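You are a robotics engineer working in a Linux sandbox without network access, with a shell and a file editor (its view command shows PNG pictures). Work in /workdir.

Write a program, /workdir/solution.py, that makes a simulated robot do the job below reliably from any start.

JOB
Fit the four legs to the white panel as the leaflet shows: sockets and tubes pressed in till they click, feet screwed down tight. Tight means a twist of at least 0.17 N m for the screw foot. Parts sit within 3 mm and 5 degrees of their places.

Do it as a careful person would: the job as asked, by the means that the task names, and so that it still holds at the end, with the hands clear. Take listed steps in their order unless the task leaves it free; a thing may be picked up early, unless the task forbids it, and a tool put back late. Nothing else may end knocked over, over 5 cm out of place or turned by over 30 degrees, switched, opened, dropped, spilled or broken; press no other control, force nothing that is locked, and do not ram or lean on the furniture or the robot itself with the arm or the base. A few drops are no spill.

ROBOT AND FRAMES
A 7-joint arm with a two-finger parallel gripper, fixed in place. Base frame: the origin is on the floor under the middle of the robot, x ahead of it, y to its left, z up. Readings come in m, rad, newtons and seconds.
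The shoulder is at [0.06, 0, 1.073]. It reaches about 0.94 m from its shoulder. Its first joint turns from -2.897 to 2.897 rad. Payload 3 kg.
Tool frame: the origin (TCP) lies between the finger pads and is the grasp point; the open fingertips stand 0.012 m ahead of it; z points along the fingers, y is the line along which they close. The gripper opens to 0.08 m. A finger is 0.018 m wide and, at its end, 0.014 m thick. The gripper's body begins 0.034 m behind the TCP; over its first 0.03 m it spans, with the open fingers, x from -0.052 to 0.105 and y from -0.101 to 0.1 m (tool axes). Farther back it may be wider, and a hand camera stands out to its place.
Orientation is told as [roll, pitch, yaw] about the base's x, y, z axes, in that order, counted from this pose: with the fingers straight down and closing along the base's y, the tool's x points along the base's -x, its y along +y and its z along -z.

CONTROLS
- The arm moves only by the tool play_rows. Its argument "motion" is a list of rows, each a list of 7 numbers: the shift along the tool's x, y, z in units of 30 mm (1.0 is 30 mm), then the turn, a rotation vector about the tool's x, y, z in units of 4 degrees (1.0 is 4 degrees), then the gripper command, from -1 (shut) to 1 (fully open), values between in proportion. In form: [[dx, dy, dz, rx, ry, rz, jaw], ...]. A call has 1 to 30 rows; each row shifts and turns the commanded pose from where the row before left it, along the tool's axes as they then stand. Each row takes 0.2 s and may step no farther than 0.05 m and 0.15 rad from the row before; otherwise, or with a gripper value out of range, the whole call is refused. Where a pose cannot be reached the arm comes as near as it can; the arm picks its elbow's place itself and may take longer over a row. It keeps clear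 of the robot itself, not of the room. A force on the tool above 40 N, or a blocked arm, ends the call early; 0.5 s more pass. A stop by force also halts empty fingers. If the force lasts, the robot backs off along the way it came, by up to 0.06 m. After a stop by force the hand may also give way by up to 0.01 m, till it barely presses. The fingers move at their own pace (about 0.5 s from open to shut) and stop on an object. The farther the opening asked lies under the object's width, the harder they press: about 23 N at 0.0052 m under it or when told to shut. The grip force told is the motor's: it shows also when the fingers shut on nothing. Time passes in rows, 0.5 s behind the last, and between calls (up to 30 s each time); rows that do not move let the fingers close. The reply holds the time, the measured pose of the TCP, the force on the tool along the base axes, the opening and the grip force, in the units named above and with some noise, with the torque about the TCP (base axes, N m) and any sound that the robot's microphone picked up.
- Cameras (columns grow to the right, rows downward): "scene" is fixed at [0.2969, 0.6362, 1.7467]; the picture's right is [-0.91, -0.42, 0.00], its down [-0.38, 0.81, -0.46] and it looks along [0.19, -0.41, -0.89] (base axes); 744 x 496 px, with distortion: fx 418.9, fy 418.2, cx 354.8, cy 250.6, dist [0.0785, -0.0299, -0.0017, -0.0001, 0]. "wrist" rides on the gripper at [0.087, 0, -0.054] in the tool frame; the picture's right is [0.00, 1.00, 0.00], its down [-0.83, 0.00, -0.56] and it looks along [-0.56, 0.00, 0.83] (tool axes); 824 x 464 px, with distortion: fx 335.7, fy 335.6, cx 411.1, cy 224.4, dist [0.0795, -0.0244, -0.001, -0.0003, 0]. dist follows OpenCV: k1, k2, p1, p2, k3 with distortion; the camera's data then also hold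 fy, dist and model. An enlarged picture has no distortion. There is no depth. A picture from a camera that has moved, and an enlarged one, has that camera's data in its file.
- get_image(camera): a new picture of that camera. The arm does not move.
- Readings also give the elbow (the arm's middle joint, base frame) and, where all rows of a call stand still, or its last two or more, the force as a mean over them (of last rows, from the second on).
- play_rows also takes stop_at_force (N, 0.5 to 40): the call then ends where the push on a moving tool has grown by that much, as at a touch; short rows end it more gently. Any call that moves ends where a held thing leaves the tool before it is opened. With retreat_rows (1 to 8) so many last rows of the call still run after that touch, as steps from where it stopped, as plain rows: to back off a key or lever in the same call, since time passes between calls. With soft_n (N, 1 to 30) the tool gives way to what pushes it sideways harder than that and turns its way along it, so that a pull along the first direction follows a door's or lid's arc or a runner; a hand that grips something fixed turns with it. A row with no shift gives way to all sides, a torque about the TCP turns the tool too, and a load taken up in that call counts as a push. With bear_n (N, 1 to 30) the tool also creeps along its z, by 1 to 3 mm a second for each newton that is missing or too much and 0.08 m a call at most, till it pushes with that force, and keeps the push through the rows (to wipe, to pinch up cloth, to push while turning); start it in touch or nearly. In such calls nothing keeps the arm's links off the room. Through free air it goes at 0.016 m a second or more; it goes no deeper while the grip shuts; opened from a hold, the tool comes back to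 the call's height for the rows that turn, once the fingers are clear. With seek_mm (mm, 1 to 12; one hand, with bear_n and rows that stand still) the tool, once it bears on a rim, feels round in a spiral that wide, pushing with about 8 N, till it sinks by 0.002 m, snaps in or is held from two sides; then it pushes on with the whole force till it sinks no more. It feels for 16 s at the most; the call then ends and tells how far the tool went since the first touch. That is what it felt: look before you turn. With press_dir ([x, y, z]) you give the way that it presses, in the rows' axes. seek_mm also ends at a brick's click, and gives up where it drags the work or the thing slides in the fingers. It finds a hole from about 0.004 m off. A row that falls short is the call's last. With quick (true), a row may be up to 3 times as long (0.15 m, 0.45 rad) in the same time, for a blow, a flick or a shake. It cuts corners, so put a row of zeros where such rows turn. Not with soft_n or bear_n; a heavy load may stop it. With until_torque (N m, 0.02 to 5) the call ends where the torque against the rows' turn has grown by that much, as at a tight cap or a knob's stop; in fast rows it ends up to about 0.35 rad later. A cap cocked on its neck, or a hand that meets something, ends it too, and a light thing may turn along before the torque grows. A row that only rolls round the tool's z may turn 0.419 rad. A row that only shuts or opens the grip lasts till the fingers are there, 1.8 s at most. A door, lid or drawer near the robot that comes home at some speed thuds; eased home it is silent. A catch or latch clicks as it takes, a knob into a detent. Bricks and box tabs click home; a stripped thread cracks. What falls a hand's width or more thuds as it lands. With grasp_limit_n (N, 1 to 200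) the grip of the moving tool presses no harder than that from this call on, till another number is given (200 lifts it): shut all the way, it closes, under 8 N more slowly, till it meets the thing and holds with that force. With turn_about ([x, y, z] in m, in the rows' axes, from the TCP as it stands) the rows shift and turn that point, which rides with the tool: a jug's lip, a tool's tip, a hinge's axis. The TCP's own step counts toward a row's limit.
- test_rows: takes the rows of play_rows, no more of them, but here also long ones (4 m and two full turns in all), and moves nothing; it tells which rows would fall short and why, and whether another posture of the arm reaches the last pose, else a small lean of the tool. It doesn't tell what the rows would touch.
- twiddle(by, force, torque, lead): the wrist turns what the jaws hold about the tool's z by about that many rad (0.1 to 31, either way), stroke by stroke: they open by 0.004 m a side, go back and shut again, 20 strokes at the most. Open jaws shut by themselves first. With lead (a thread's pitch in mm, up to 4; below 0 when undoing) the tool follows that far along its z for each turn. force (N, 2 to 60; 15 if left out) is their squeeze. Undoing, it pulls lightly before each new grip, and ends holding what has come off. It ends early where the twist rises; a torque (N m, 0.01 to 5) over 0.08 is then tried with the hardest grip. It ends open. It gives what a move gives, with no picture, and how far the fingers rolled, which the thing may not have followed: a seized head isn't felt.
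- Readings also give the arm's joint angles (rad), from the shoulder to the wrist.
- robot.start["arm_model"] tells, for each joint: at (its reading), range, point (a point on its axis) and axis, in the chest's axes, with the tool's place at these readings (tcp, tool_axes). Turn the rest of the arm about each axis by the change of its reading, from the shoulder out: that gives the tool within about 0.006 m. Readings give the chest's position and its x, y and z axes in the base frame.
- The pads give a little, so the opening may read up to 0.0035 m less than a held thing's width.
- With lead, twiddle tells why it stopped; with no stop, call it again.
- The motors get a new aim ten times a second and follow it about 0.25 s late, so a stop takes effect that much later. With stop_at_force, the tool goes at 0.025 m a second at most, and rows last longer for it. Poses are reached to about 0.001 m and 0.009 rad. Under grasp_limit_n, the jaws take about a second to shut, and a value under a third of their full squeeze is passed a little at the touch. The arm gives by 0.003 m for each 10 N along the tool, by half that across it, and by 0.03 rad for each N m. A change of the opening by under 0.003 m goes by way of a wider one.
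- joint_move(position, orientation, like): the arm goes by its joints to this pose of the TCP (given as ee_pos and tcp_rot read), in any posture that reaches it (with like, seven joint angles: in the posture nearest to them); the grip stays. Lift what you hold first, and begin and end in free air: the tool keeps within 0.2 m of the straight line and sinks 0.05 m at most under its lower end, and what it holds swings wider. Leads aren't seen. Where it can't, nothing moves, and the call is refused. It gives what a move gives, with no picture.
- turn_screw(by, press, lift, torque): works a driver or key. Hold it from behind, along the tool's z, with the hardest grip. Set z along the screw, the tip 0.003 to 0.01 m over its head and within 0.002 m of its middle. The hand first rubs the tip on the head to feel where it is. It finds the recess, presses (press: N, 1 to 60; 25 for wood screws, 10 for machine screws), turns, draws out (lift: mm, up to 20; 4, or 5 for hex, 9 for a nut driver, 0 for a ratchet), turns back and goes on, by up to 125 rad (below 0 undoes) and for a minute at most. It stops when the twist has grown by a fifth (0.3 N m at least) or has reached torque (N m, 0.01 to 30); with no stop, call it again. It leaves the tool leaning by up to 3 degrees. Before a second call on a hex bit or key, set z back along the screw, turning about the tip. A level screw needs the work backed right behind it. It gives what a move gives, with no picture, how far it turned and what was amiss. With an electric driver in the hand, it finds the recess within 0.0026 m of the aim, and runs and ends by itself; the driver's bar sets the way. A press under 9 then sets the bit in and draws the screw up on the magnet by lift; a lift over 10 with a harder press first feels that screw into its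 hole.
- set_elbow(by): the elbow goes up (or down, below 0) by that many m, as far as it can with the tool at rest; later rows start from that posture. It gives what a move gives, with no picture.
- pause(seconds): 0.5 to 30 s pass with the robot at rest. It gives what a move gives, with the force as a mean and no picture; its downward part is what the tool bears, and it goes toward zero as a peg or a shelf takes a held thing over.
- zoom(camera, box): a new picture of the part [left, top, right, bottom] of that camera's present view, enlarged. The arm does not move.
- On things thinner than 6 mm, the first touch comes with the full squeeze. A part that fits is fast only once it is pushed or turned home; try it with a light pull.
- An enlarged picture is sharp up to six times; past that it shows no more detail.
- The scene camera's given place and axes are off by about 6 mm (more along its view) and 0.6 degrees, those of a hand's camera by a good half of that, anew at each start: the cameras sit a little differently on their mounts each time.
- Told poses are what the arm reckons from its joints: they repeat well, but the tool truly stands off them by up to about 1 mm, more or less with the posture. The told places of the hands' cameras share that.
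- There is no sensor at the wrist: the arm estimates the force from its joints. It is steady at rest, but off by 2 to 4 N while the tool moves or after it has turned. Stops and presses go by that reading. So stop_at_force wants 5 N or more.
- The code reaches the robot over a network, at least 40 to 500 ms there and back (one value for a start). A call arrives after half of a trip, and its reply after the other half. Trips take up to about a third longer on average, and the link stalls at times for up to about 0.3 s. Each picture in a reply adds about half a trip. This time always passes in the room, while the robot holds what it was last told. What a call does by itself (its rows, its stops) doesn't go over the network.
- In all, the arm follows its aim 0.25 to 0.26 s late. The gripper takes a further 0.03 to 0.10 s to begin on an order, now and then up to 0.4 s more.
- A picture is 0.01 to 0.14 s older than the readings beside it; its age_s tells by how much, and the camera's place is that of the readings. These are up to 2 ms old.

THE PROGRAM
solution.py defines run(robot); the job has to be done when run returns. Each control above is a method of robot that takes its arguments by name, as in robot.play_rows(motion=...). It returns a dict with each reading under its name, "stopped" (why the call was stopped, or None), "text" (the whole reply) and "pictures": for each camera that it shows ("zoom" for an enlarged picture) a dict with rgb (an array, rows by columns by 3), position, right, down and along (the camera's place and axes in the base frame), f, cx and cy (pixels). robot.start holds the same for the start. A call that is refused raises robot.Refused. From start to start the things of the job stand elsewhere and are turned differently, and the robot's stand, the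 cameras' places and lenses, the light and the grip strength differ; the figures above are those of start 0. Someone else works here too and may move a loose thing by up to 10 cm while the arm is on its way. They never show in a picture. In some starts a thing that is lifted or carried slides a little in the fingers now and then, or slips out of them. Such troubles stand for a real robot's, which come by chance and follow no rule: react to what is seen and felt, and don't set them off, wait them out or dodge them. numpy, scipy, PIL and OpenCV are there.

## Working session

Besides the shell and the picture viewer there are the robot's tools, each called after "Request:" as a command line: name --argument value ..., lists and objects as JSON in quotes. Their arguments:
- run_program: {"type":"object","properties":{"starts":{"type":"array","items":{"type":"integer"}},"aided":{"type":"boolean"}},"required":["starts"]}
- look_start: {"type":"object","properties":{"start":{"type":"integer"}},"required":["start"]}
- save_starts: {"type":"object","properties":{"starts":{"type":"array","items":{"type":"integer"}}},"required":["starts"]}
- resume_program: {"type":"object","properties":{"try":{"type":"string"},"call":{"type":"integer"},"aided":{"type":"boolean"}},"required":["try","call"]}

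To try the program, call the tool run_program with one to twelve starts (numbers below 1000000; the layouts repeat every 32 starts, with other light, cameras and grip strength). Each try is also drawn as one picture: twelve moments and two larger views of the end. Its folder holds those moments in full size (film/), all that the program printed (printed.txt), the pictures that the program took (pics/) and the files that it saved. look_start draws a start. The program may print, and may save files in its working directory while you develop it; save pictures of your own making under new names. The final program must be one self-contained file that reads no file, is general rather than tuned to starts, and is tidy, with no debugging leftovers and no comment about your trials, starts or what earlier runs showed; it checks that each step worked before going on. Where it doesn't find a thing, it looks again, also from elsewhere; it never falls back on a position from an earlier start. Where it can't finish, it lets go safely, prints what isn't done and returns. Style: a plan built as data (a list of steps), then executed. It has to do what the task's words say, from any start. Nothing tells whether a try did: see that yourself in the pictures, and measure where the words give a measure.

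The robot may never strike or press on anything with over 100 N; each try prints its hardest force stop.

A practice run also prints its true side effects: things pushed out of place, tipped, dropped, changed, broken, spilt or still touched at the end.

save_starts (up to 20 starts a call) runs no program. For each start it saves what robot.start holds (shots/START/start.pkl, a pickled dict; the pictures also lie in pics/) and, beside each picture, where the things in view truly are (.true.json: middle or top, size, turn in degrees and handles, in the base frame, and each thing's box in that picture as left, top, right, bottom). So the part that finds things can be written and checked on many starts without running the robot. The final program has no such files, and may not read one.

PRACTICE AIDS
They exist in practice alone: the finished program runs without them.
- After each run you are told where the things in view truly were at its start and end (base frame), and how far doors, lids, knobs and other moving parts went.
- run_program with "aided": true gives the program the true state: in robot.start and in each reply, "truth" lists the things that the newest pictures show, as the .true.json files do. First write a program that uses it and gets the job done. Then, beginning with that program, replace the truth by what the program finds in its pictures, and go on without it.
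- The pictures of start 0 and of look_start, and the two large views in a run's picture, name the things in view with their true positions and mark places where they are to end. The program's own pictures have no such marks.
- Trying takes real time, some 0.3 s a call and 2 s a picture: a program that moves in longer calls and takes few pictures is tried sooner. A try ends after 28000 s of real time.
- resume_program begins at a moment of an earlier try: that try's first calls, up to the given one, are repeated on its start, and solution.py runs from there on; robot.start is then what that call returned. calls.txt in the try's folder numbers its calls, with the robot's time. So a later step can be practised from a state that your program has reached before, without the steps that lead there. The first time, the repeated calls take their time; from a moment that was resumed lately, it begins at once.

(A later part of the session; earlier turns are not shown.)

View /workdir/tmp/a.png

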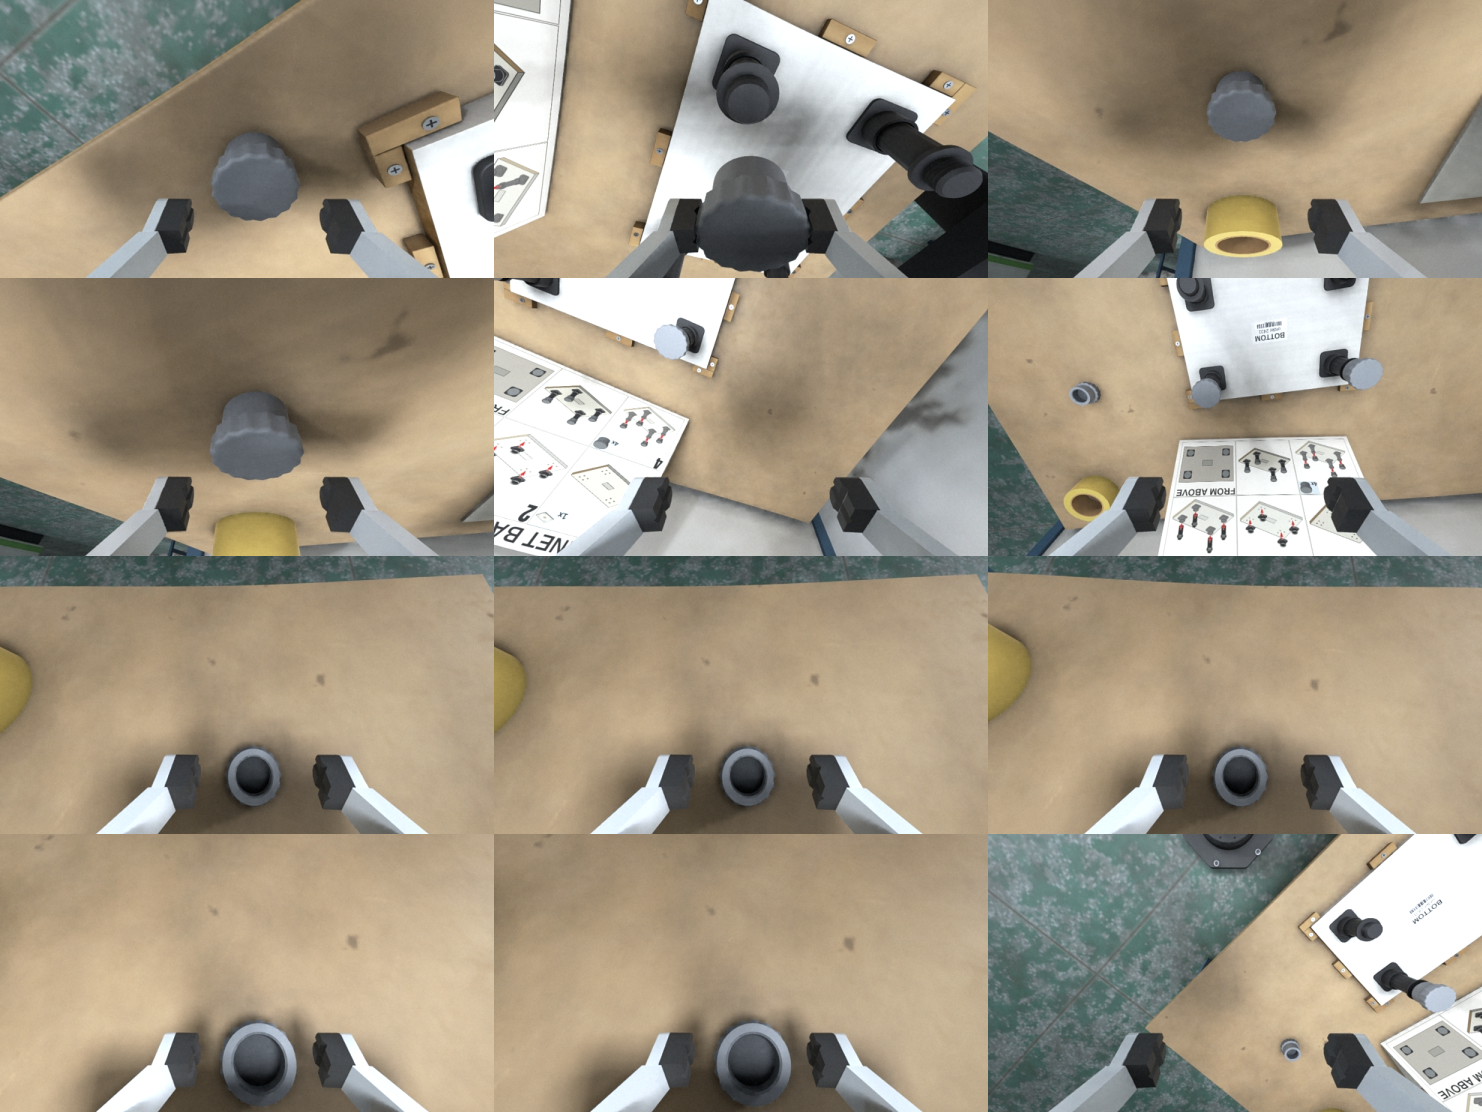

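```bash
cd /workdir && wc -l solution.py src/*.py && cmp solution.py tmp/final_1.py && cat src/e_job.py
```

```text
  1413 solution.py
   226 src/a_base.py
   331 src/b_see.py
   125 src/c_arm.py
   108 src/d_room.py
   657 src/e_job.py
    10 src/f_debug.py
    40 src/x_collect.py
    27 src/x_drop.py
     9 src/x_exp.py
    92 src/x_screw.py
     8 src/x_seek.py
  3046 total


# ------------------------------------------------------------------ the job

GRIPS = {SOCKET: ((0.029, 0.0407), (0.011, 0.054)),         # height and width; the first is for fitting
         TUBE: ((0.0868, 0.0266), (0.048, 0.032), (0.028, 0.032), (0.008, 0.032)),
         FOOT: ((0.027, 0.048), (0.004, 0.041))}
MOST_SLANT = 0.45                                           # of the hand against a part that it fits
SEAT_HEIGHT = {SOCKET: -0.010, TUBE: 0.005, FOOT: 0.077}    # of the part's underside over the panel
MOUTH_HEIGHT = {SOCKET: 0.0, TUBE: 0.026, FOOT: 0.093}      # where it first meets its counterpart
SEEN_TOO_FAR = {SOCKET: 0.0008, TUBE: 0.0, FOOT: 0.0}       # by this much the camera misplaces a held part
SPIN_RANGE = (-1.85, 3.4)                                   # of the hand's yaw against the arm's bearing
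CARRYING = {"step": 0.012, "spin": 0.08}                    # a row, with a part in the fingers
PITCH = 0.003
THREAD = 6 * np.pi
STROKE = 4.6
TIGHT = 0.4                                                 # N m as read: 0.17, and the reading's error on top
ATTEMPTS = 6


def yaws_at(p, yaw, period):
    """All yaws a whole number of periods from the given one that the wrist can take at that place."""
    low, high = bearing(p) + np.array(SPIN_RANGE)
    return np.arange(low + (yaw - low) % period, high, period)


@dataclass
class Option:
    """One way to do something: the poses that it needs, the fingers' opening there and what speaks against it."""
    cost: float
    way: list
    opening: float


@dataclass(eq=False)
class Leg:
    p: np.ndarray
    parts: dict = field(default_factory=dict)
    turned: float = 0.0
    tight: bool = False

    @property
    def next_kind(self):
        return (PARTS + (None,))[len(self.parts)]

    def lead_left(self, by=0.0):
        """How far the foot has yet to go down its thread, after turning by that much more."""
        return PITCH * max(0.0, THREAD - self.turned - by) / (2 * np.pi)

    def seat(self, kind):
        return self.p + (SEAT_HEIGHT[kind] + (kind is FOOT) * self.lead_left()) * UP


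def grasps(part):
    """Ways to take a part across its axis, however it lies; the nearer to its top the hand comes from, the better."""
    points, ahead = skin(part), bearing(part.p)
    level = np.arctan2(part.axes[2, 1], part.axes[2, 0]) if part.tilt > 0.1 and part.kind is not SOCKET else 0
    for spin, slant in itertools.product(level + np.arange(24) * np.pi / 12, np.arange(-31, 32) / 10):
        axes = part.axes @ Pose(part.p, spin, slant * heading(spin)).axes
        hand, roll = pose_from(part.p, axes, ahead + np.mean(SPIN_RANGE)), axes[2, 1]
        if axes[2, 2] > -0.55 or abs(roll) > 0.55 or not SPIN_RANGE[0] < hand.yaw - ahead < SPIN_RANGE[1]:
            continue
        askew = abs(wrap(spin, np.pi / 2)) * (part.kind is SOCKET)
        cost = 2 * abs(slant) + 3 * abs(roll) + 0.3 * askew + 0.08 * abs(hand.yaw - ahead)
        back = UP - roll * axes[:, 1]
        for (rank, (height, width)), shallow in itertools.product(enumerate(GRIPS[part.kind]), (0, 0.006)):
            if (rank and abs(slant) < MOST_SLANT) or (shallow and abs(np.sin(slant)) < 0.6):
                continue
            if rank == 0 and part.kind is not FOOT:
                height += max(0.0, 0.013 * (np.cos(slant) - 1) + 0.0095 * abs(np.sin(slant)))
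            pose = replace(hand, p=part.place(height * UP) - shallow * axes[:, 2])
            if all(box_gap(hand_boxes(width + spare), (points - pose.p - lift * back) @ axes) > 0.0005
                   for lift, spare in ((0, 0.003), (0.012, 0.012), (0.025, 0.012))):
                yield Option(cost + 0.5 * rank + 100 * shallow + 50 * max(0, stretch(pose) - 0.695),
                             [pose, pose.shifted(0.08 * back)], width + 0.016)


class Job:
    def __init__(self, robot):
        self.robot = robot
        self.arm = Arm(robot)
        self.mount = np.zeros(6)
        self.panel = self.bench = self.leaflet = self.bare = None
        self.legs, self.loose = [], []
        self.held = None                        # the part in the fingers, in the tool's frame
        self.background = np.zeros((0, 3))      # places that did not look like the bench from the outset
        self.sweeps = 0

    def fitted(self):
        return [part for leg in self.legs for part in leg.parts.values()]

    def things(self, without=()):
        return [thing for thing in self.loose + self.fitted() + [self.leaflet] if thing not in without]

    def missing(self):
        return [kind for kind in PARTS if sum(thing.kind is kind for thing in self.things()) < len(self.legs)]

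    def room(self, without=()):
        return Room(self.panel, self.things(without))

    def in_place(self, kind, leg):
        return Thing(kind, leg.seat(kind), turn(self.panel[2] * UP))

    # -------------------------------------------------------------- moving

    def check_hold(self):
        if self.held and self.arm.width < 0.015:
            kind, self.held = self.held.kind, None
            raise Failure(f"the {kind.name} slipped out of the fingers")

    def go(self, *goals, **options):
        stopped = self.arm.move(*goals, **options)
        self.check_hold()
        if stopped:
            raise Failure(f"the arm stopped on its way ({stopped})")

    def travel(self, goal):
        opening = self.arm.width if self.held else max(self.arm.width, self.arm.opening)
        pace = CARRYING if self.held else {}
        self.go(*self.room().route(self.arm.aim, goal, opening, self.held), **pace)
        self.arm.settle(goal)
        self.go(goal, rest=2)

    def feel(self, goal, force, step=0.005):
        """Go slowly toward the goal; tells whether something was touched."""
        stopped = self.arm.move(goal, step=step, stop_at_force=force)
        self.check_hold()
        return bool(stopped)

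    def choose(self, options, without=()):
        """The best of the options that the arm reaches and has room for, or None."""
        room, best = self.room(without), None
        for option in sorted(options, key=lambda option: option.cost):
            if best and option.cost >= best.cost:
                break
            gap = room.way_gap(option.way, option.opening, enough=0.003)
            cost = option.cost + 150 * max(0, 0.015 - gap) + 3 * max(0, 0.4 - min(map(bend, option.way)))
            if gap > 0.003 and not (best and cost >= best.cost):
                if all(self.arm.posture(pose) is not None for pose in option.way):
                    best = replace(option, cost=cost)
        return best

    def let_go(self):
        self.held = None
        self.arm.grip(max(self.arm.opening, self.arm.width + 0.014 * (self.arm.opening == 0)))
        self.go(within_reach(self.arm.aim.shifted(0.04 * UP)), step=0.01)

    def stand_clear(self):
        ahead = bearing(self.panel)
        self.travel(Pose(at_height(SHOULDER + 0.48 * heading(ahead), 1.0), ahead))
        self.arm.grip(0.08)

    # -------------------------------------------------------------- looking

    def look(self):
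        view = View(self.arm.listen(self.robot.get_image(camera="wrist"))["pictures"]["wrist"], self.mount)
        view.hand, view.width = self.arm.measured(), self.arm.width
        DEBUG.setdefault('looks', []).append((self.arm.reply['t'], view.hand.p, view.hand.yaw, view.hand.lean, view.width))  #DBG
        return view

    def look_from_above(self, angle, distance):
        lean = np.interp(distance, [0.5, 0.66], [-0.3, -0.15]) * heading(angle)
        self.go(self.arm.aim.at(max(self.arm.aim.p[2], 1.05)),
                Pose(at_height(SHOULDER + distance * heading(angle), 1.13), angle, lean), rest=2)
        return self.look()

    def sweep(self):
        """Views of the whole bench, each time from somewhat other places."""
        ahead = bearing(self.panel) + (0, 0.12, -0.12)[self.sweeps % 3]
        self.sweeps += 1
        stations = [(0.66, 0.44), (0.5, 0.66), (0, 0.6), (-0.5, 0.66), (-0.66, 0.44), (0, 0.44)]
        return [self.look_from_above(ahead + angle, distance) for angle, distance in stations]

    def survey(self):
        """Find the panel, calibrate the hand's camera on its holes, and find the leaflet and the parts."""
        self.arm.grip(0.08)
        for angle in np.radians([0, -35, 35, -70, 70]):
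            panel = find_panel([self.look_from_above(angle, 0.5)])
            if panel is not None:
                break
        else:
            raise Failure("the panel was not found")
        self.panel = panel
        views, close = self.sweep(), []
        for k, spin in ((2, 0.4), (1, 1.9), (3, -0.4), (0, -1.4)):
            self.go(Pose(panel_points(panel, LEG_PLACES[k] * [0.7, 1]) + 0.13 * UP, panel[2] + spin), rest=3)
            close.append(self.look())
        mount, panel, miss = calibrate(views + close, panel)
        log('calibrated', mount, panel, miss)  #DBG
        if miss > 0.6:
            raise Failure("the holes do not fit the panel's pattern")
        self.mount, self.panel, self.bench = mount, panel, bench_colour(views, panel)
        self.legs = [Leg(p) for p in panel_points(panel, LEG_PLACES)]
        self.take_stock(views, disturbed=False)

    def places(self, pitch):
        """Places within reach all over the bench and the panel, but for those under and behind the leaflet."""
        places = panel_points(self.panel, grid([0.05, 0], [0.34, 0.7], pitch))
        places[:, 2] = self.room().floor(places)
        local = (places - self.leaflet.p) @ self.leaflet.axes
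        clear = (local[:, 0] < SHEET[0, 0] - 0.01) | (abs(local[:, 1]) > SHEET[1, 1] + 0.01)
        return places[clear & (apart(places, SHOULDER) < 0.97)]

    def take_stock(self, views, disturbed=True):
        """Find the loose parts; after a disturbance, whatever is new gets a closer look."""
        def strays():
            return find_strays([prepare(view, self.bench, self.things()) for view in views], places, self.panel)

        leaflet = find_leaflet([prepare(view, self.bench, self.fitted()) for view in views], self.panel)
        if leaflet is None:
            raise Failure("the leaflet, which the hand must keep clear of, was not found")
        self.leaflet = leaflet
        self.bare = bare_places(views, self.places(0.04))
        places = self.places(0.005)
        standing = find_standing(views, places[places[:, 2] == TABLE_Z])
        known = [fit(part, views, reaches=(0.003, 0.0015)) for part in self.loose]
        self.loose = [part for part, support in known if support > 0.55] if disturbed else standing
        log('stock', self.leaflet.p, len(self.bare), [round(float(s), 2) for _, s in known], [(t.kind.name[0], *t.p[:2].round(3).tolist(), round(float(t.score), 2)) for t in standing])  #DBG
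        if self.missing():
            odd, scores = strays()
            new = KDTree(self.background).query(odd)[0] > 0.015
            suspects = [part.p for part in standing]
            suspects += [place for place, _ in itertools.islice(peaks(odd[new], scores[new], 0.4, 0.06), 5)]
            log('  strays', np.array(suspects[len(standing):]).round(3).tolist())  #DBG
            suspects += [leg.p for leg in self.legs if leg.next_kind in self.missing()]
            for place in suspects:
                if self.missing() and all(apart(place, part.middle) > 0.03 for part in self.loose):
                    self.inspect(place)
        if not disturbed and not self.missing():
            self.background = strays()[0]

    def inspect(self, place):
        """Look at a place from several sides, and note the missing part that lies there, if any."""
        views, options = [], []
        for yaw, height in itertools.product(yaws_at(place, 0, np.pi / 8), (0.13, 0.16, 0.2, 0.25)):
            pose = Pose(place + height * (UP - 0.55 * heading(yaw)), yaw)
            options.append(Option(8 * height + 0.05 * abs(yaw - bearing(place)), [pose], 0.08))
        while len(views) < 3 and (option := self.choose(options)):
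            self.travel(option.way[0])
            views.append(prepare(self.look(), self.bench, self.things()))
            options = [other for other in options if abs(wrap(other.way[0].yaw - option.way[0].yaw)) > 1.3]
        if not views:
            return
        part, support = identify(self.missing(), at_height(place, self.room().floor(place)), views)
        log('  inspect', place, len(views), part.kind.name, part.middle, np.degrees(part.tilt), support)  #DBG
        leg = min(self.legs, key=lambda leg: apart(leg.p, place))
        if leg.next_kind in self.missing() and apart(leg.p, place) < 0.03:
            seated = self.in_place(leg.next_kind, leg)
            if fit(seated, views, 0.01 * ON_BENCH, (0.0015,))[1] > max(0.6, support - 0.05):
                leg.parts[seated.kind] = seated
                return
        if support > (0.52 if len(views) > 1 else 0.7):
            self.loose.append(part)

    def all_in_place(self, view):
        """Whether the view shows no bare bench where a loose thing should be."""
        for thing in self.loose + [self.leaflet]:
            pixels = view.project(thing.place(thing.kind.within))
            pixels = pixels[visible(view, pixels)]
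            if len(pixels) > 8 and sample(view.plain, pixels).mean() < (0.6 if thing.tilt < 0.1 else 0.15):
                log('missing', thing.kind.name, thing.p)  #DBG
                return False
        return True

    def look_again(self):
        self.stand_clear()
        self.take_stock(self.sweep())

    # -------------------------------------------------------------- picking up

    def pick(self, kind):
        """Take the part of that kind that is easiest to take; one that is on the panel or lies over goes first."""
        arm = self.arm
        ways = [(self.choose(grasps(part), [part]), part) for part in self.loose if part.kind is kind]
        ways = [(option, part) for option, part in ways if option]
        if not ways:
            raise Failure(f"no {kind.name} was found within reach")
        option, part = min(ways, key=lambda way: (-self.room().floor(way[1].middle), way[1].tilt < 0.1, way[0].cost))
        pose, above = option.way
        log('pick', kind.name, part.p, 'tilt', part.tilt, 'yaw', pose.yaw, 'lean', pose.lean, 'cost', option.cost, 'stretch', stretch(pose))  #DBG
        arm.opening = option.opening
        self.travel(above)
        for lift in (0.35 * (above.p - pose.p), 0):
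            view = prepare(self.look(), self.bench)
            undisturbed = self.all_in_place(view)
            seen, support = fit(part, [prepare(view, self.bench, self.things([part]))])
            log('  seen', (seen.p - part.p) * 1000, support)  #DBG
            if support < 0.4 or not undisturbed:
< truncated lines 303-368 >
...upright at p; a socket also square with the panel."""
        upright = pose_from(p, self.held.axes.T, yaw)
        spin = yaw - upright.yaw
        if self.held.kind is SOCKET:
            spin -= wrap(spin - self.panel[2], np.pi / 2)
        axes = turn(spin * UP) @ upright.axes
        return pose_from(p - axes @ (self.held.p + [SEEN_TOO_FAR[self.held.kind], 0, 0]), axes, yaw)

    def viewing_pose(self, leg):
        """Where the camera shows the held part with its place in front of it, and there is room to go on."""
        kind, options = self.held.kind, []
        for yaw in yaws_at(leg.p, self.panel[2], np.pi / 8):
            pose = self.holding_pose(leg.seat(kind), yaw)
            above = self.holding_pose(leg.p + (MOUTH_HEIGHT[kind] + 0.025) * UP, yaw)
            spin = pose.yaw - bearing(leg.p)
            if SPIN_RANGE[0] < spin < SPIN_RANGE[1]:
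                inward = heading(pose.yaw) @ (at_height(self.panel, PANEL_Z) - leg.p)
                options.append(Option(0.15 * abs(spin) - 4 * inward,
                                      [pose, above, above.shifted(0.04 * heading(pose.yaw))], self.arm.width + 0.016))
        option = self.choose(options, leg.parts.values())
        if option is None:
            raise Failure("there is no room for the hand at the leg")
        return option.way[-1]

    def see_leg(self, leg, view):
        """Measure anew where the leg is, for the panel has some play in its jig."""
        if SOCKET in leg.parts:
            socket = leg.parts[SOCKET]
            seen, support = fit(self.in_place(SOCKET, leg), [prepare(view, self.bench, self.things([socket]))],
                                0.1 * ON_BENCH[:2], (0.003, 0.0015, 0.001))
            log('  socket', (seen.p - leg.p)[:2] * 1000, support)  #DBG
            if support > 0.3:
                leg.p = at_height(seen.p, PANEL_Z)
        elif len(spots := dark_spots(view)):
            holes = leg.p + at_height(PEGS, 0) @ turn(self.panel[2] * UP).T
            offsets = (view.on_plane(spots, PANEL_Z) - holes[:, None]).reshape(-1, 3)
            offsets = offsets[apart(offsets, [0, 0]) < 0.004]
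            log('  holes', len(offsets), offsets[:, :2].sum(axis=0) / max(len(offsets), 1) * 1000)  #DBG
            if len(offsets) >= 2:
                leg.p = leg.p + offsets.mean(axis=0)

    def in_hand(self):
        """The held part in the base frame."""
        hand = self.arm.measured()
        return Thing(self.held.kind, hand.p + hand.axes @ self.held.p, hand.axes @ self.held.axes)

    def see_held(self, view):
        """Measure how the part sits in the fingers, where it may have slid; tells whether that was seen."""
        hand, part = view.hand, self.in_hand()
        views = [prepare(view, self.bench, self.things([self.leaflet]))]
        x, y, z = hand.axes.T
        none = np.zeros(3)
        freedom = np.array([np.r_[0.002 * x, none], np.r_[0.0001 * y, none], np.r_[none, 0.05 * part.axes[:, 2]],
                            np.r_[none, 0.003 * x], np.r_[0.002 * z, none], np.r_[none, 0.06 * y]])
        fits = [fit(part, views, freedom[:count], (0.003, 0.0015, 0.001), hand.p) for count in (4, 5)]
        fits += [fit(replace(part, p=part.p + slide * z), views, freedom, (0.006, 0.003, 0.0015, 0.001), hand.p)
                 for slide in (0, 0.007, 0.014)]

        def belief(result):
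            seen, support = result
            doubt = 0.1 * ((seen.p - part.p) @ z / 0.001) ** 2 + 2 * abs(seen.tilt - part.tilt)
            return support - min(doubt, 0.3 if part.kind is SOCKET else 0.16)

        seen, support = max(fits, key=belief)
        if abs((seen.p - part.p) @ z) > 0.002 or seen.tilt > 0.04: log('  slid')  #DBG
        log('  in hand', (seen.p - hand.p) @ hand.axes * 1000, (seen.p - part.p) @ hand.axes * 1000, np.degrees(Rotation.from_matrix(seen.axes @ part.axes.T).as_rotvec() @ hand.axes), support)  #DBG
        if support > 0.35:
            self.held = Thing(part.kind, (seen.p - hand.p) @ hand.axes, hand.axes.T @ seen.axes)
        return support > 0.35

    def insert(self, kind, leg, short_by, forces):
        """Fetch a part and lower it into its place till it is short_by from its seat, with these forces in turn."""
        def is_outside():
            return self.in_hand().p[2] > PANEL_Z + MOUTH_HEIGHT[kind] - 0.0032

        self.fetch(kind)
        self.travel(self.viewing_pose(leg))
        view = self.look()
        self.see_leg(leg, view)
        if not self.see_held(view):
            raise Failure(f"it was not seen how the {kind.name} sits in the fingers")
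        mouth = self.holding_pose(leg.p + MOUTH_HEIGHT[kind] * UP, self.arm.aim.yaw)
        self.go(mouth.shifted(0.02 * UP), mouth.shifted(0.008 * UP), step=0.01, rest=1)
        log('  over', (self.in_hand().p - leg.p) * 1000, 'yaw', mouth.yaw, mouth.lean)  #DBG
        for force in forces:
            left = self.in_hand().p[2] - leg.seat(kind)[2]
            if left < max(short_by, 0) + 0.0015:
                break
            self.feel(self.arm.aim.shifted((short_by - left) * UP), force, step=0.0015)
            log('  in', (self.in_hand().p - leg.p) * 1000, 'left', self.in_hand().p[2] - leg.seat(kind)[2], self.clicks())  #DBG
            if is_outside():
                self.see_held(self.look())
            if is_outside():
                self.arm.follow([self.arm.aim] * 5, bear_n=8, seek_mm=4)
                log('  seek', (self.in_hand().p - leg.p) * 1000, self.arm.reply['stopped'], self.clicks())  #DBG
                self.check_hold()
            if is_outside():
                self.go(self.arm.aim.shifted(0.02 * UP), step=0.005)
                raise Failure(f"the {kind.name} did not go in")
        leg.parts[kind] = self.in_place(kind, leg)
        self.let_go()

    def clicks(self):
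        """How many joints have clicked home and not come apart since."""
        return self.arm.sounds.count("snap") - self.arm.sounds.count("pop")

    def press(self, touch, force):
        """Press along the fingers, from just short of the pose of first touch, till it clicks."""
        along, clicks = touch.axes[:, 2], self.clicks()
        self.feel(touch.shifted(-0.003 * along), 8)
        self.go(self.arm.aim, rest=2)
        idle, first = self.arm.force, (self.arm.aim.p - touch.p) @ along + 0.002
        for depth in np.arange(first, 0.008, 0.001):
            self.go(touch.shifted(depth * along), rest=2)
            if self.clicks() > clicks or (idle - self.arm.force) @ along > force:
                break
        log('  press', round(depth * 1000), (self.arm.p - touch.p) * 1000, self.arm.force - idle, self.clicks() - clicks)  #DBG
        self.go(touch.shifted(-0.035 * along), step=0.01)

    def press_top(self, leg, force):
        """Press the leg straight down: on the socket's rim, the tube's flange or the foot."""
        opening, height = {1: (0.031, 0.039), 2: (0.031, 0.091), 3: (0.02, 0.122 + leg.lead_left())}[len(leg.parts)]
        option = self.choose([Option(0.1 * abs(yaw - self.arm.aim.yaw), [Pose(leg.p + height * UP, yaw)], opening)
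                              for yaw in yaws_at(leg.p, self.arm.aim.yaw, np.pi / 8)], leg.parts.values())
        if option:
            self.arm.opening = opening
            self.travel(option.way[0].shifted(0.03 * UP))
            self.press(option.way[0], force)

    def press_corner(self, leg, force, choice):
        """Press the socket home with one fingertip on a corner of its plate, the handiest being choice 0."""
        corners = []
        for angle in self.panel[2] + np.pi / 4 + np.arange(4) * np.pi / 2:
            options = []
            for yaw, tilt, side in itertools.product(yaws_at(leg.p, angle, 2 * np.pi), (0.3, 0.45), (1, -1)):
                pose = Pose(leg.p + 0.004 * UP - 0.032 * heading(angle), yaw, tilt * heading(angle))
                pose = pose.shifted(-pose.axes @ [0, side * 0.047, 0.014])
                options.append(Option(abs(stretch(pose) - 0.5), [pose, pose.shifted(-0.15 * pose.axes[:, 2])], 0.08))
            corners.append(self.choose(options, [leg.parts[SOCKET]]))
        corners = sorted(filter(None, corners), key=lambda option: option.cost)
        log('corner', [round(option.cost, 2) for option in corners])  #DBG
        if corners:
            touch, back = corners[choice % len(corners)].way
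            self.arm.opening = 0.08
            self.travel(back)
            self.press(touch, force)
            self.go(back, step=0.02)

    def secure(self, leg):
        """Press on this leg, and failing that on the others, till every socket and tube has clicked."""
        joints = sum(part.kind is not FOOT for part in self.fitted())
        others = [other for other in self.legs if other.parts and other is not leg]
        for one, choice in [(leg, 0), (leg, 1)] + [(other, 0) for other in others] + [(leg, 2), (leg, 3)]:
            if self.clicks() < joints:
                self.press_top(one, 8 + 4 * choice)
            if self.clicks() < joints:
                self.press_corner(one, 10, choice)
        if self.clicks() < joints:
            raise Failure("a socket or tube did not click")

    def fit_socket(self, number):
        leg = self.legs[number]
        if SOCKET not in leg.parts:
            self.insert(SOCKET, leg, -0.004, (8, 10, 14))
        self.secure(leg)

    def fit_tube(self, number):
        leg = self.legs[number]
        if TUBE not in leg.parts:
            self.insert(TUBE, leg, 0.005, (7, 7))
        self.secure(leg)

    def put_foot(self, number):
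        leg = self.legs[number]
        if FOOT not in leg.parts:
            self.insert(FOOT, leg, 0.002, (6,))
        self.secure(leg)

    # -------------------------------------------------------------- screwing

    def on_foot(self, leg, by=0.0):
        """The pose that grips the foot, that far into a stroke; it sinks a little faster than the thread."""
        height = SEAT_HEIGHT[FOOT] + GRIPS[FOOT][0][0] + leg.lead_left(by) - 0.0007 * by / STROKE
        return Pose(leg.p + height * UP, bearing(leg.p) + 3.0 - by)

    def take_foot(self, leg, squeeze):
        self.go(self.on_foot(leg), spin=0.14)
        self.arm.grip(0, squeeze, rows=5)
        log('  take', (self.arm.p - leg.p) * 1000, self.arm.force, self.arm.width, np.array(self.arm.reply['joint angles']))  #DBG
        if abs(self.arm.width - GRIPS[FOOT][0][1]) > 0.004:
            raise Failure("the fingers did not close on the foot")

    def run_down(self, leg):
        """One stroke with a light grip."""
        self.take_foot(leg, 4)
        try:
            self.go(self.on_foot(leg, STROKE))
        finally:
            leg.turned += self.on_foot(leg).yaw - self.arm.aim.yaw
        log('  stroke', leg.turned, (self.arm.p - leg.p) * 1000, self.arm.force, self.arm.reply['moment'][2], self.clicks())  #DBG
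        self.arm.grip(0.064)

    def tighten(self, leg):
        """A short stroke in small steps, till the foot stops; tells whether it took well over the twist asked for."""
        self.take_foot(leg, 14)
        twists = [0.0]
        for by in np.arange(0.06, 1.25, 0.06):
            self.go(self.on_foot(leg, by), spin=0.03)
            twists.append(self.arm.twist)
            if np.mean(twists[-2:]) > TIGHT and leg.turned + by > THREAD + 0.25:
                break
        leg.turned += by
        self.arm.grip(0.064)
        log('  tighten', leg.turned, twists, self.arm.twist, self.clicks())  #DBG
        return np.mean(twists[-2:]) > max(TIGHT, self.arm.twist + 0.2)

    def screw_foot(self, number):
        leg = self.legs[number]
        if not leg.tight:
            self.arm.opening = 0.064
            self.travel(self.on_foot(leg).shifted(0.05 * UP))
            if self.feel(self.on_foot(leg), 8):
                raise Failure("the hand met something on its way down to the foot")
            while leg.lead_left(STROKE) > 0:
                self.run_down(leg)
            leg.tight = any(self.tighten(leg) for _ in range(5))
            leg.parts[FOOT] = self.in_place(FOOT, leg)
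            self.let_go()
        if not leg.tight:
            raise Failure("the foot did not come tight")
        self.secure(leg)

    # -------------------------------------------------------------- ending

    def check_legs(self):
        """See that all four feet stand at their places, and leave the hand clear of the work."""
        self.stand_clear()
        views = self.sweep()
        for number, leg in enumerate(self.legs, 1):
            foot = leg.parts[FOOT]
            others = self.things(leg.parts.values())
            seen, support = fit(foot, [prepare(view, self.bench, others) for view in views], ANY_WAY[:3])
            log('  foot', (seen.p - foot.p) * 1000, support)  #DBG
            if support < 0.3 or max(apart(seen.p, foot.p), seen.p[2] - foot.p[2]) > 0.003:
                raise Failure(f"foot {number} is not seen at its place")

    def recover(self, attempt):
        """Make ready for another attempt: a part that will not go in is put down, and the bench is looked over."""
        if self.leaflet is None or (self.held and attempt % 2):
            return
        if self.held:
            self.set_down()
        else:
            self.let_go()
        self.look_again()

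    def give_up(self):
        """Leave the hand empty and clear of the work."""
        if self.leaflet is None:
            return
        try:
            if self.held:
                self.set_down()
        finally:
            if self.held:
                self.feel(self.arm.aim.at(TABLE_Z), 6)
            self.let_go()
        self.stand_clear()


PLAN = ([("find the panel and the parts", Job.survey)]
        + [(f"press in socket {k + 1}", Job.fit_socket, k) for k in (1, 2, 0, 3)]
        + [(f"press in tube {k + 1}", Job.fit_tube, k) for k in (0, 3, 1, 2)]
        + [(f"put on foot {k + 1}", Job.put_foot, k) for k in (0, 3, 1, 2)]
        + [(f"screw down foot {k + 1}", Job.screw_foot, k) for k in (2, 1, 0, 3)]
        + [("check the legs", Job.check_legs)])


def carry_out(job, name, action, *arguments):
    """Do one step of the plan, if need be several times; tells whether it worked."""
    for attempt in range(ATTEMPTS):
        try:
            log('==', name)  #DBG
            if attempt:
                job.recover(attempt)
            action(job, *arguments)
            return True
        except (Failure, job.robot.Refused) as trouble:
            print(f"{name}: {trouble}")
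            log_truth(job)  #DBG
    return False


def run(robot):
    job = Job(robot)
    DEBUG['job'] = job  #DBG
    for done, step in enumerate(PLAN):
        if not carry_out(job, *step):
            carry_out(job, "let go", Job.give_up)
            print("Not done:", "; ".join(name for name, *_ in PLAN[done:]))
            break
    else:
        print("All four legs are fitted. Joints that sprang and were pressed home again:", job.arm.sounds.count("pop"))
    log_end(job)  #DBG
```

```bash
cd /workdir && cat src/d_room.py
```

```text
# ------------------------------------------------------------------ room for the hand

HAND_BOXES = np.array([[[-0.024, -0.102, -0.11], [0.024, 0.102, -0.034]],
                       [[-0.053, -0.02, -0.11], [0.113, 0.02, -0.046]],
                       [[-0.055, -0.055, -0.30], [0.055, 0.055, -0.10]]])
FINGER_BOXES = np.array([[[-0.0095, 0, -0.012], [0.0095, 0.016, 0.013]],
                         [[-0.011, 0.005, -0.04], [0.011, 0.027, -0.012]]])
BOX_CORNERS = np.array(list(itertools.product((False, True), repeat=3)))
LEAST_STRETCH, MOST_STRETCH = 0.218, 0.7155


def skin(thing):
    """Points all over a thing."""
    if thing.kind is LEAFLET:
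        face = np.linspace(np.linspace(SHEET[0], SHEET[1], 36), np.linspace(SHEET[3], SHEET[2], 36), 25)
        props = np.linspace(face[:, [0, -1]], face[:, [0, -1]] * [0, 1, 0] + [0.0965, 0, 0], 12)
        return thing.place(np.concatenate([face.reshape(-1, 3), props.reshape(-1, 3)]))
    points = []
    for low, high in (np.split(corners, 2) for corners in thing.kind.solids):
        ring = np.concatenate([low, low[:1]])
        length = np.r_[0, apart(ring[1:], ring[:-1]).cumsum()]
        ring = np.stack([np.interp(np.arange(0, length[-1], 0.007), length, ring[:, k]) for k in (0, 1)], axis=1)
        heights = np.linspace(low[0, 2], high[0, 2], 2 + int((high[0, 2] - low[0, 2]) / 0.012))
        points += [at_height(ring, z) for z in heights]
    return thing.place(np.concatenate(points))


def within_reach(pose):
    """The pose, moved toward or away from the robot by as much as the arm needs."""
    for _ in range(4):
        excess = stretch(pose) - np.clip(stretch(pose), LEAST_STRETCH + 0.002, MOST_STRETCH)
        pose = pose.shifted(-excess * heading(bearing(pose.p)))
    return pose


def hand_boxes(opening):
    left = FINGER_BOXES + [0, opening / 2, 0]
    return np.concatenate([HAND_BOXES, left, np.sort(left * [1, -1, 1], axis=1)])


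def box_gap(boxes, points):
    outside = np.maximum(np.maximum(boxes[:, :1] - points, points - boxes[:, 1:]), 0)
    return np.sqrt((outside ** 2).sum(axis=2).min(initial=1))


class Room:
    """Tells how near the hand, and what it holds, come to the things on the bench."""

    def __init__(self, panel, things):
        self.panel = panel
        edge = np.linspace(SQUARE, np.roll(SQUARE, 1, axis=0), 49).reshape(-1, 2)
        rim = edge * (PANEL_HALF + 0.017)
        cleats = rim[(abs(rim) < 0.028).any(axis=1) | (abs(rim) > PANEL_HALF - 0.036).all(axis=1)]
        self.points = np.concatenate([panel_points(panel, edge * PANEL_HALF), panel_points(panel, cleats) - 0.006 * UP]
                                     + [skin(thing) for thing in things])

    def floor(self, points):
        local = (points - at_height(self.panel, 0)) @ turn(self.panel[2] * UP)
        return np.where((abs(local[..., :2]) < PANEL_HALF).all(axis=-1), PANEL_Z, TABLE_Z)

    def gap(self, pose, opening, held=None):
        """The least distance to anything; a straight wrist counts as a near miss too."""
        axes, (wrist, hinge) = pose.axes, wrist_of(pose)
        near = self.points[apart(self.points, pose.p) < 0.36]
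        bodies = [(pose.p, axes, hand_boxes(opening))]
        if held:
            box = [held.kind.corners.min(axis=0), held.kind.corners.max(axis=0)]
            bodies.append((pose.p + axes @ held.p, axes @ held.axes, np.array([box])))
        balls = wrist + np.outer([-0.075, 0, 0.075], hinge)
        least = min(np.linalg.norm(near - balls[:, None], axis=2).min(initial=1), balls[:, 2].min() - PANEL_Z) - 0.055
        for origin, frame, boxes in bodies:
            corners = np.where(BOX_CORNERS, boxes[:, 1:], boxes[:, :1]) @ frame.T + origin
            height = (corners[..., 2] - self.floor(corners)).min()
            least = min(least, height + 0.002, box_gap(boxes, (near - origin) @ frame))
        return min(least, 0.004 + 0.1 * bend(pose))

    def way_gap(self, poses, opening, held=None, enough=0.0):
        least = 1.0
        for a, b in zip(poses, poses[1:]):
            length = np.linalg.norm(b.p - a.p) + 0.11 * (abs(b.yaw - a.yaw) + np.linalg.norm(b.lean - a.lean))
            for share in np.linspace(0, 1, 2 + int(length / 0.02)):
                pose = a.toward(b, share)
                reached = LEAST_STRETCH < stretch(pose) < MOST_STRETCH + 0.002
                least = min(least, self.gap(pose, opening, held) if reached else -1)
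                if least <= enough:
                    return least
        return least

    def route(self, start, goal, opening, held=None):
        """Poses that lead up, across and down to the goal, no higher than the things between ask for."""
        def drawn_in(pose):
            return pose.shifted(min(0, 0.48 - stretch(pose)) * heading(bearing(pose.p)))

        best, widest = None, 0.003
        wanted = min(0.02, min(self.gap(pose, opening, held) for pose in (start, goal)) - 0.002)
        for z in max(start.p[2], goal.p[2]) + np.arange(0, 0.25, 0.025):
            a, b = within_reach(start.at(z)), within_reach(goal.at(z))
            for way in ([a, b], [a, drawn_in(a), b], [a, drawn_in(b), b], [a, drawn_in(a), drawn_in(b), b]):
                gap = self.way_gap(way, opening, held, widest)
                if gap > widest:
                    best, widest = way + [goal], gap
                    if gap >= wanted:
                        return best
        if best is None:
            raise Failure("there is no clear way for the hand")
        return best
```

```bash
cd /workdir && sed -n 285,372p src/e_job.py
```

```text
            undisturbed = self.all_in_place(view)
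            seen, support = fit(part, [prepare(view, self.bench, self.things([part]))])
            log('  seen', (seen.p - part.p) * 1000, support)  #DBG
            if support < 0.4 or not undisturbed:
                raise Failure("the parts are no longer where they were")
            pose = pose.shifted(seen.place((pose.p - part.p) @ part.axes) - pose.p)
            part.p, part.axes = seen.p, seen.axes
            if self.feel(pose.shifted(lift), 8):
                self.loose.remove(part)
                raise Failure(f"the hand met something on its way down to a {kind.name}")
        arm.grip(0, rows=3)
        self.loose.remove(part)
        log('  width', arm.width)  #DBG
        if abs(arm.width + 0.016 - option.opening) > 0.004:
            raise Failure(f"the fingers did not close on the {kind.name}")
        hand = arm.measured()
        axes = hand.axes.T @ part.axes
        squared = turn(np.cross(axes[:, 2], axes[:, 2] * [1, 0, 1]))
        self.held = Thing(kind, (part.p - hand.p) @ hand.axes * [1, 0, 1], squared @ axes)
        self.go(pose.shifted(0.04 * UP), step=0.01)

    def slant(self):
        """The lean of the hand at which the held part would be upright."""
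        return np.arctan2(-self.held.axes[0, 2], -self.held.axes[2, 2])

    def ways_down(self, lean):
        """Ways to put the held part on a bare piece of the bench with the hand leaning so."""
        for place in self.bare[abs(apart(self.bare, SHOULDER) - 0.56) < 0.19]:
            crowded = sum(max(0, 0.14 - apart(thing.middle, place)) for thing in self.things())
            cost = 2 * apart(place, self.arm.p) + 10 * crowded + 2 * abs(apart(place, SHOULDER) - 0.56)
            for yaw in yaws_at(place, bearing(place), np.pi / 4):
                pose = Pose(place, yaw, lean * heading(yaw))
                pose.p = resting(self.held.kind, place, pose.axes @ self.held.axes).p - pose.axes @ self.held.p
                top_away = pose.axes @ self.held.axes[:, 2] @ heading(bearing(place))
                yield Option(cost + 0.05 * abs(yaw - self.arm.aim.yaw) + top_away,
                             [pose, pose.shifted(0.06 * UP)], self.arm.width + 0.016)

    def set_down(self):
        """Put the held part down, as nearly upright as the hand allows; returns where it was left."""
        for lean in dict.fromkeys(np.clip(self.slant(), -most, most) for most in (1.4, 1.15, 0.95, 0.75, 0.52, 0.3, 0)):
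            if option := self.choose(self.ways_down(lean)):
                break
        else:
            raise Failure(f"there is no room to put the {self.held.kind.name} down")
        pose, above = option.way
        log('set down', pose.p, 'yaw', pose.yaw, 'lean', lean, 'slant', self.slant(), 'cost', option.cost)  #DBG
        self.travel(above)
        if not self.feel(pose.shifted(0.016 * UP), 6):
            self.feel(pose.shifted(-0.004 * UP), 6, step=0.0015)
        log('  touched', (self.arm.p - pose.p) * 1000)  #DBG
        place = self.in_hand().middle
        self.let_go()
        return at_height(place, TABLE_Z)

    def fetch(self, kind):
        """Get a part into the fingers, held from its top; one that cannot be taken so is stood up first."""
        for _ in range(5):
            if not self.held:
                self.pick(kind)
            if abs(self.slant()) < MOST_SLANT:
                return
            self.inspect(self.set_down())
            if self.missing():
                self.look_again()
        raise Failure(f"the {kind.name} could not be stood up")

    # -------------------------------------------------------------- fitting

    def holding_pose(self, p, yaw):
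        """The tool pose near that yaw that holds the part upright at p; a socket also square with the panel."""
        upright = pose_from(p, self.held.axes.T, yaw)
        spin = yaw - upright.yaw
        if self.held.kind is SOCKET:
            spin -= wrap(spin - self.panel[2], np.pi / 2)
        axes = turn(spin * UP) @ upright.axes
        return pose_from(p - axes @ (self.held.p + [SEEN_TOO_FAR[self.held.kind], 0, 0]), axes, yaw)

    def viewing_pose(self, leg):
        """Where the camera shows the held part with its place in front of it, and there is room to go on."""
        kind, options = self.held.kind, []
        for yaw in yaws_at(leg.p, self.panel[2], np.pi / 8):
            pose = self.holding_pose(leg.seat(kind), yaw)
            above = self.holding_pose(leg.p + (MOUTH_HEIGHT[kind] + 0.025) * UP, yaw)
            spin = pose.yaw - bearing(leg.p)
            if SPIN_RANGE[0] < spin < SPIN_RANGE[1]:
                inward = heading(pose.yaw) @ (at_height(self.panel, PANEL_Z) - leg.p)
                options.append(Option(0.15 * abs(spin) - 4 * inward,
                                      [pose, above, above.shifted(0.04 * heading(pose.yaw))], self.arm.width + 0.016))
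```

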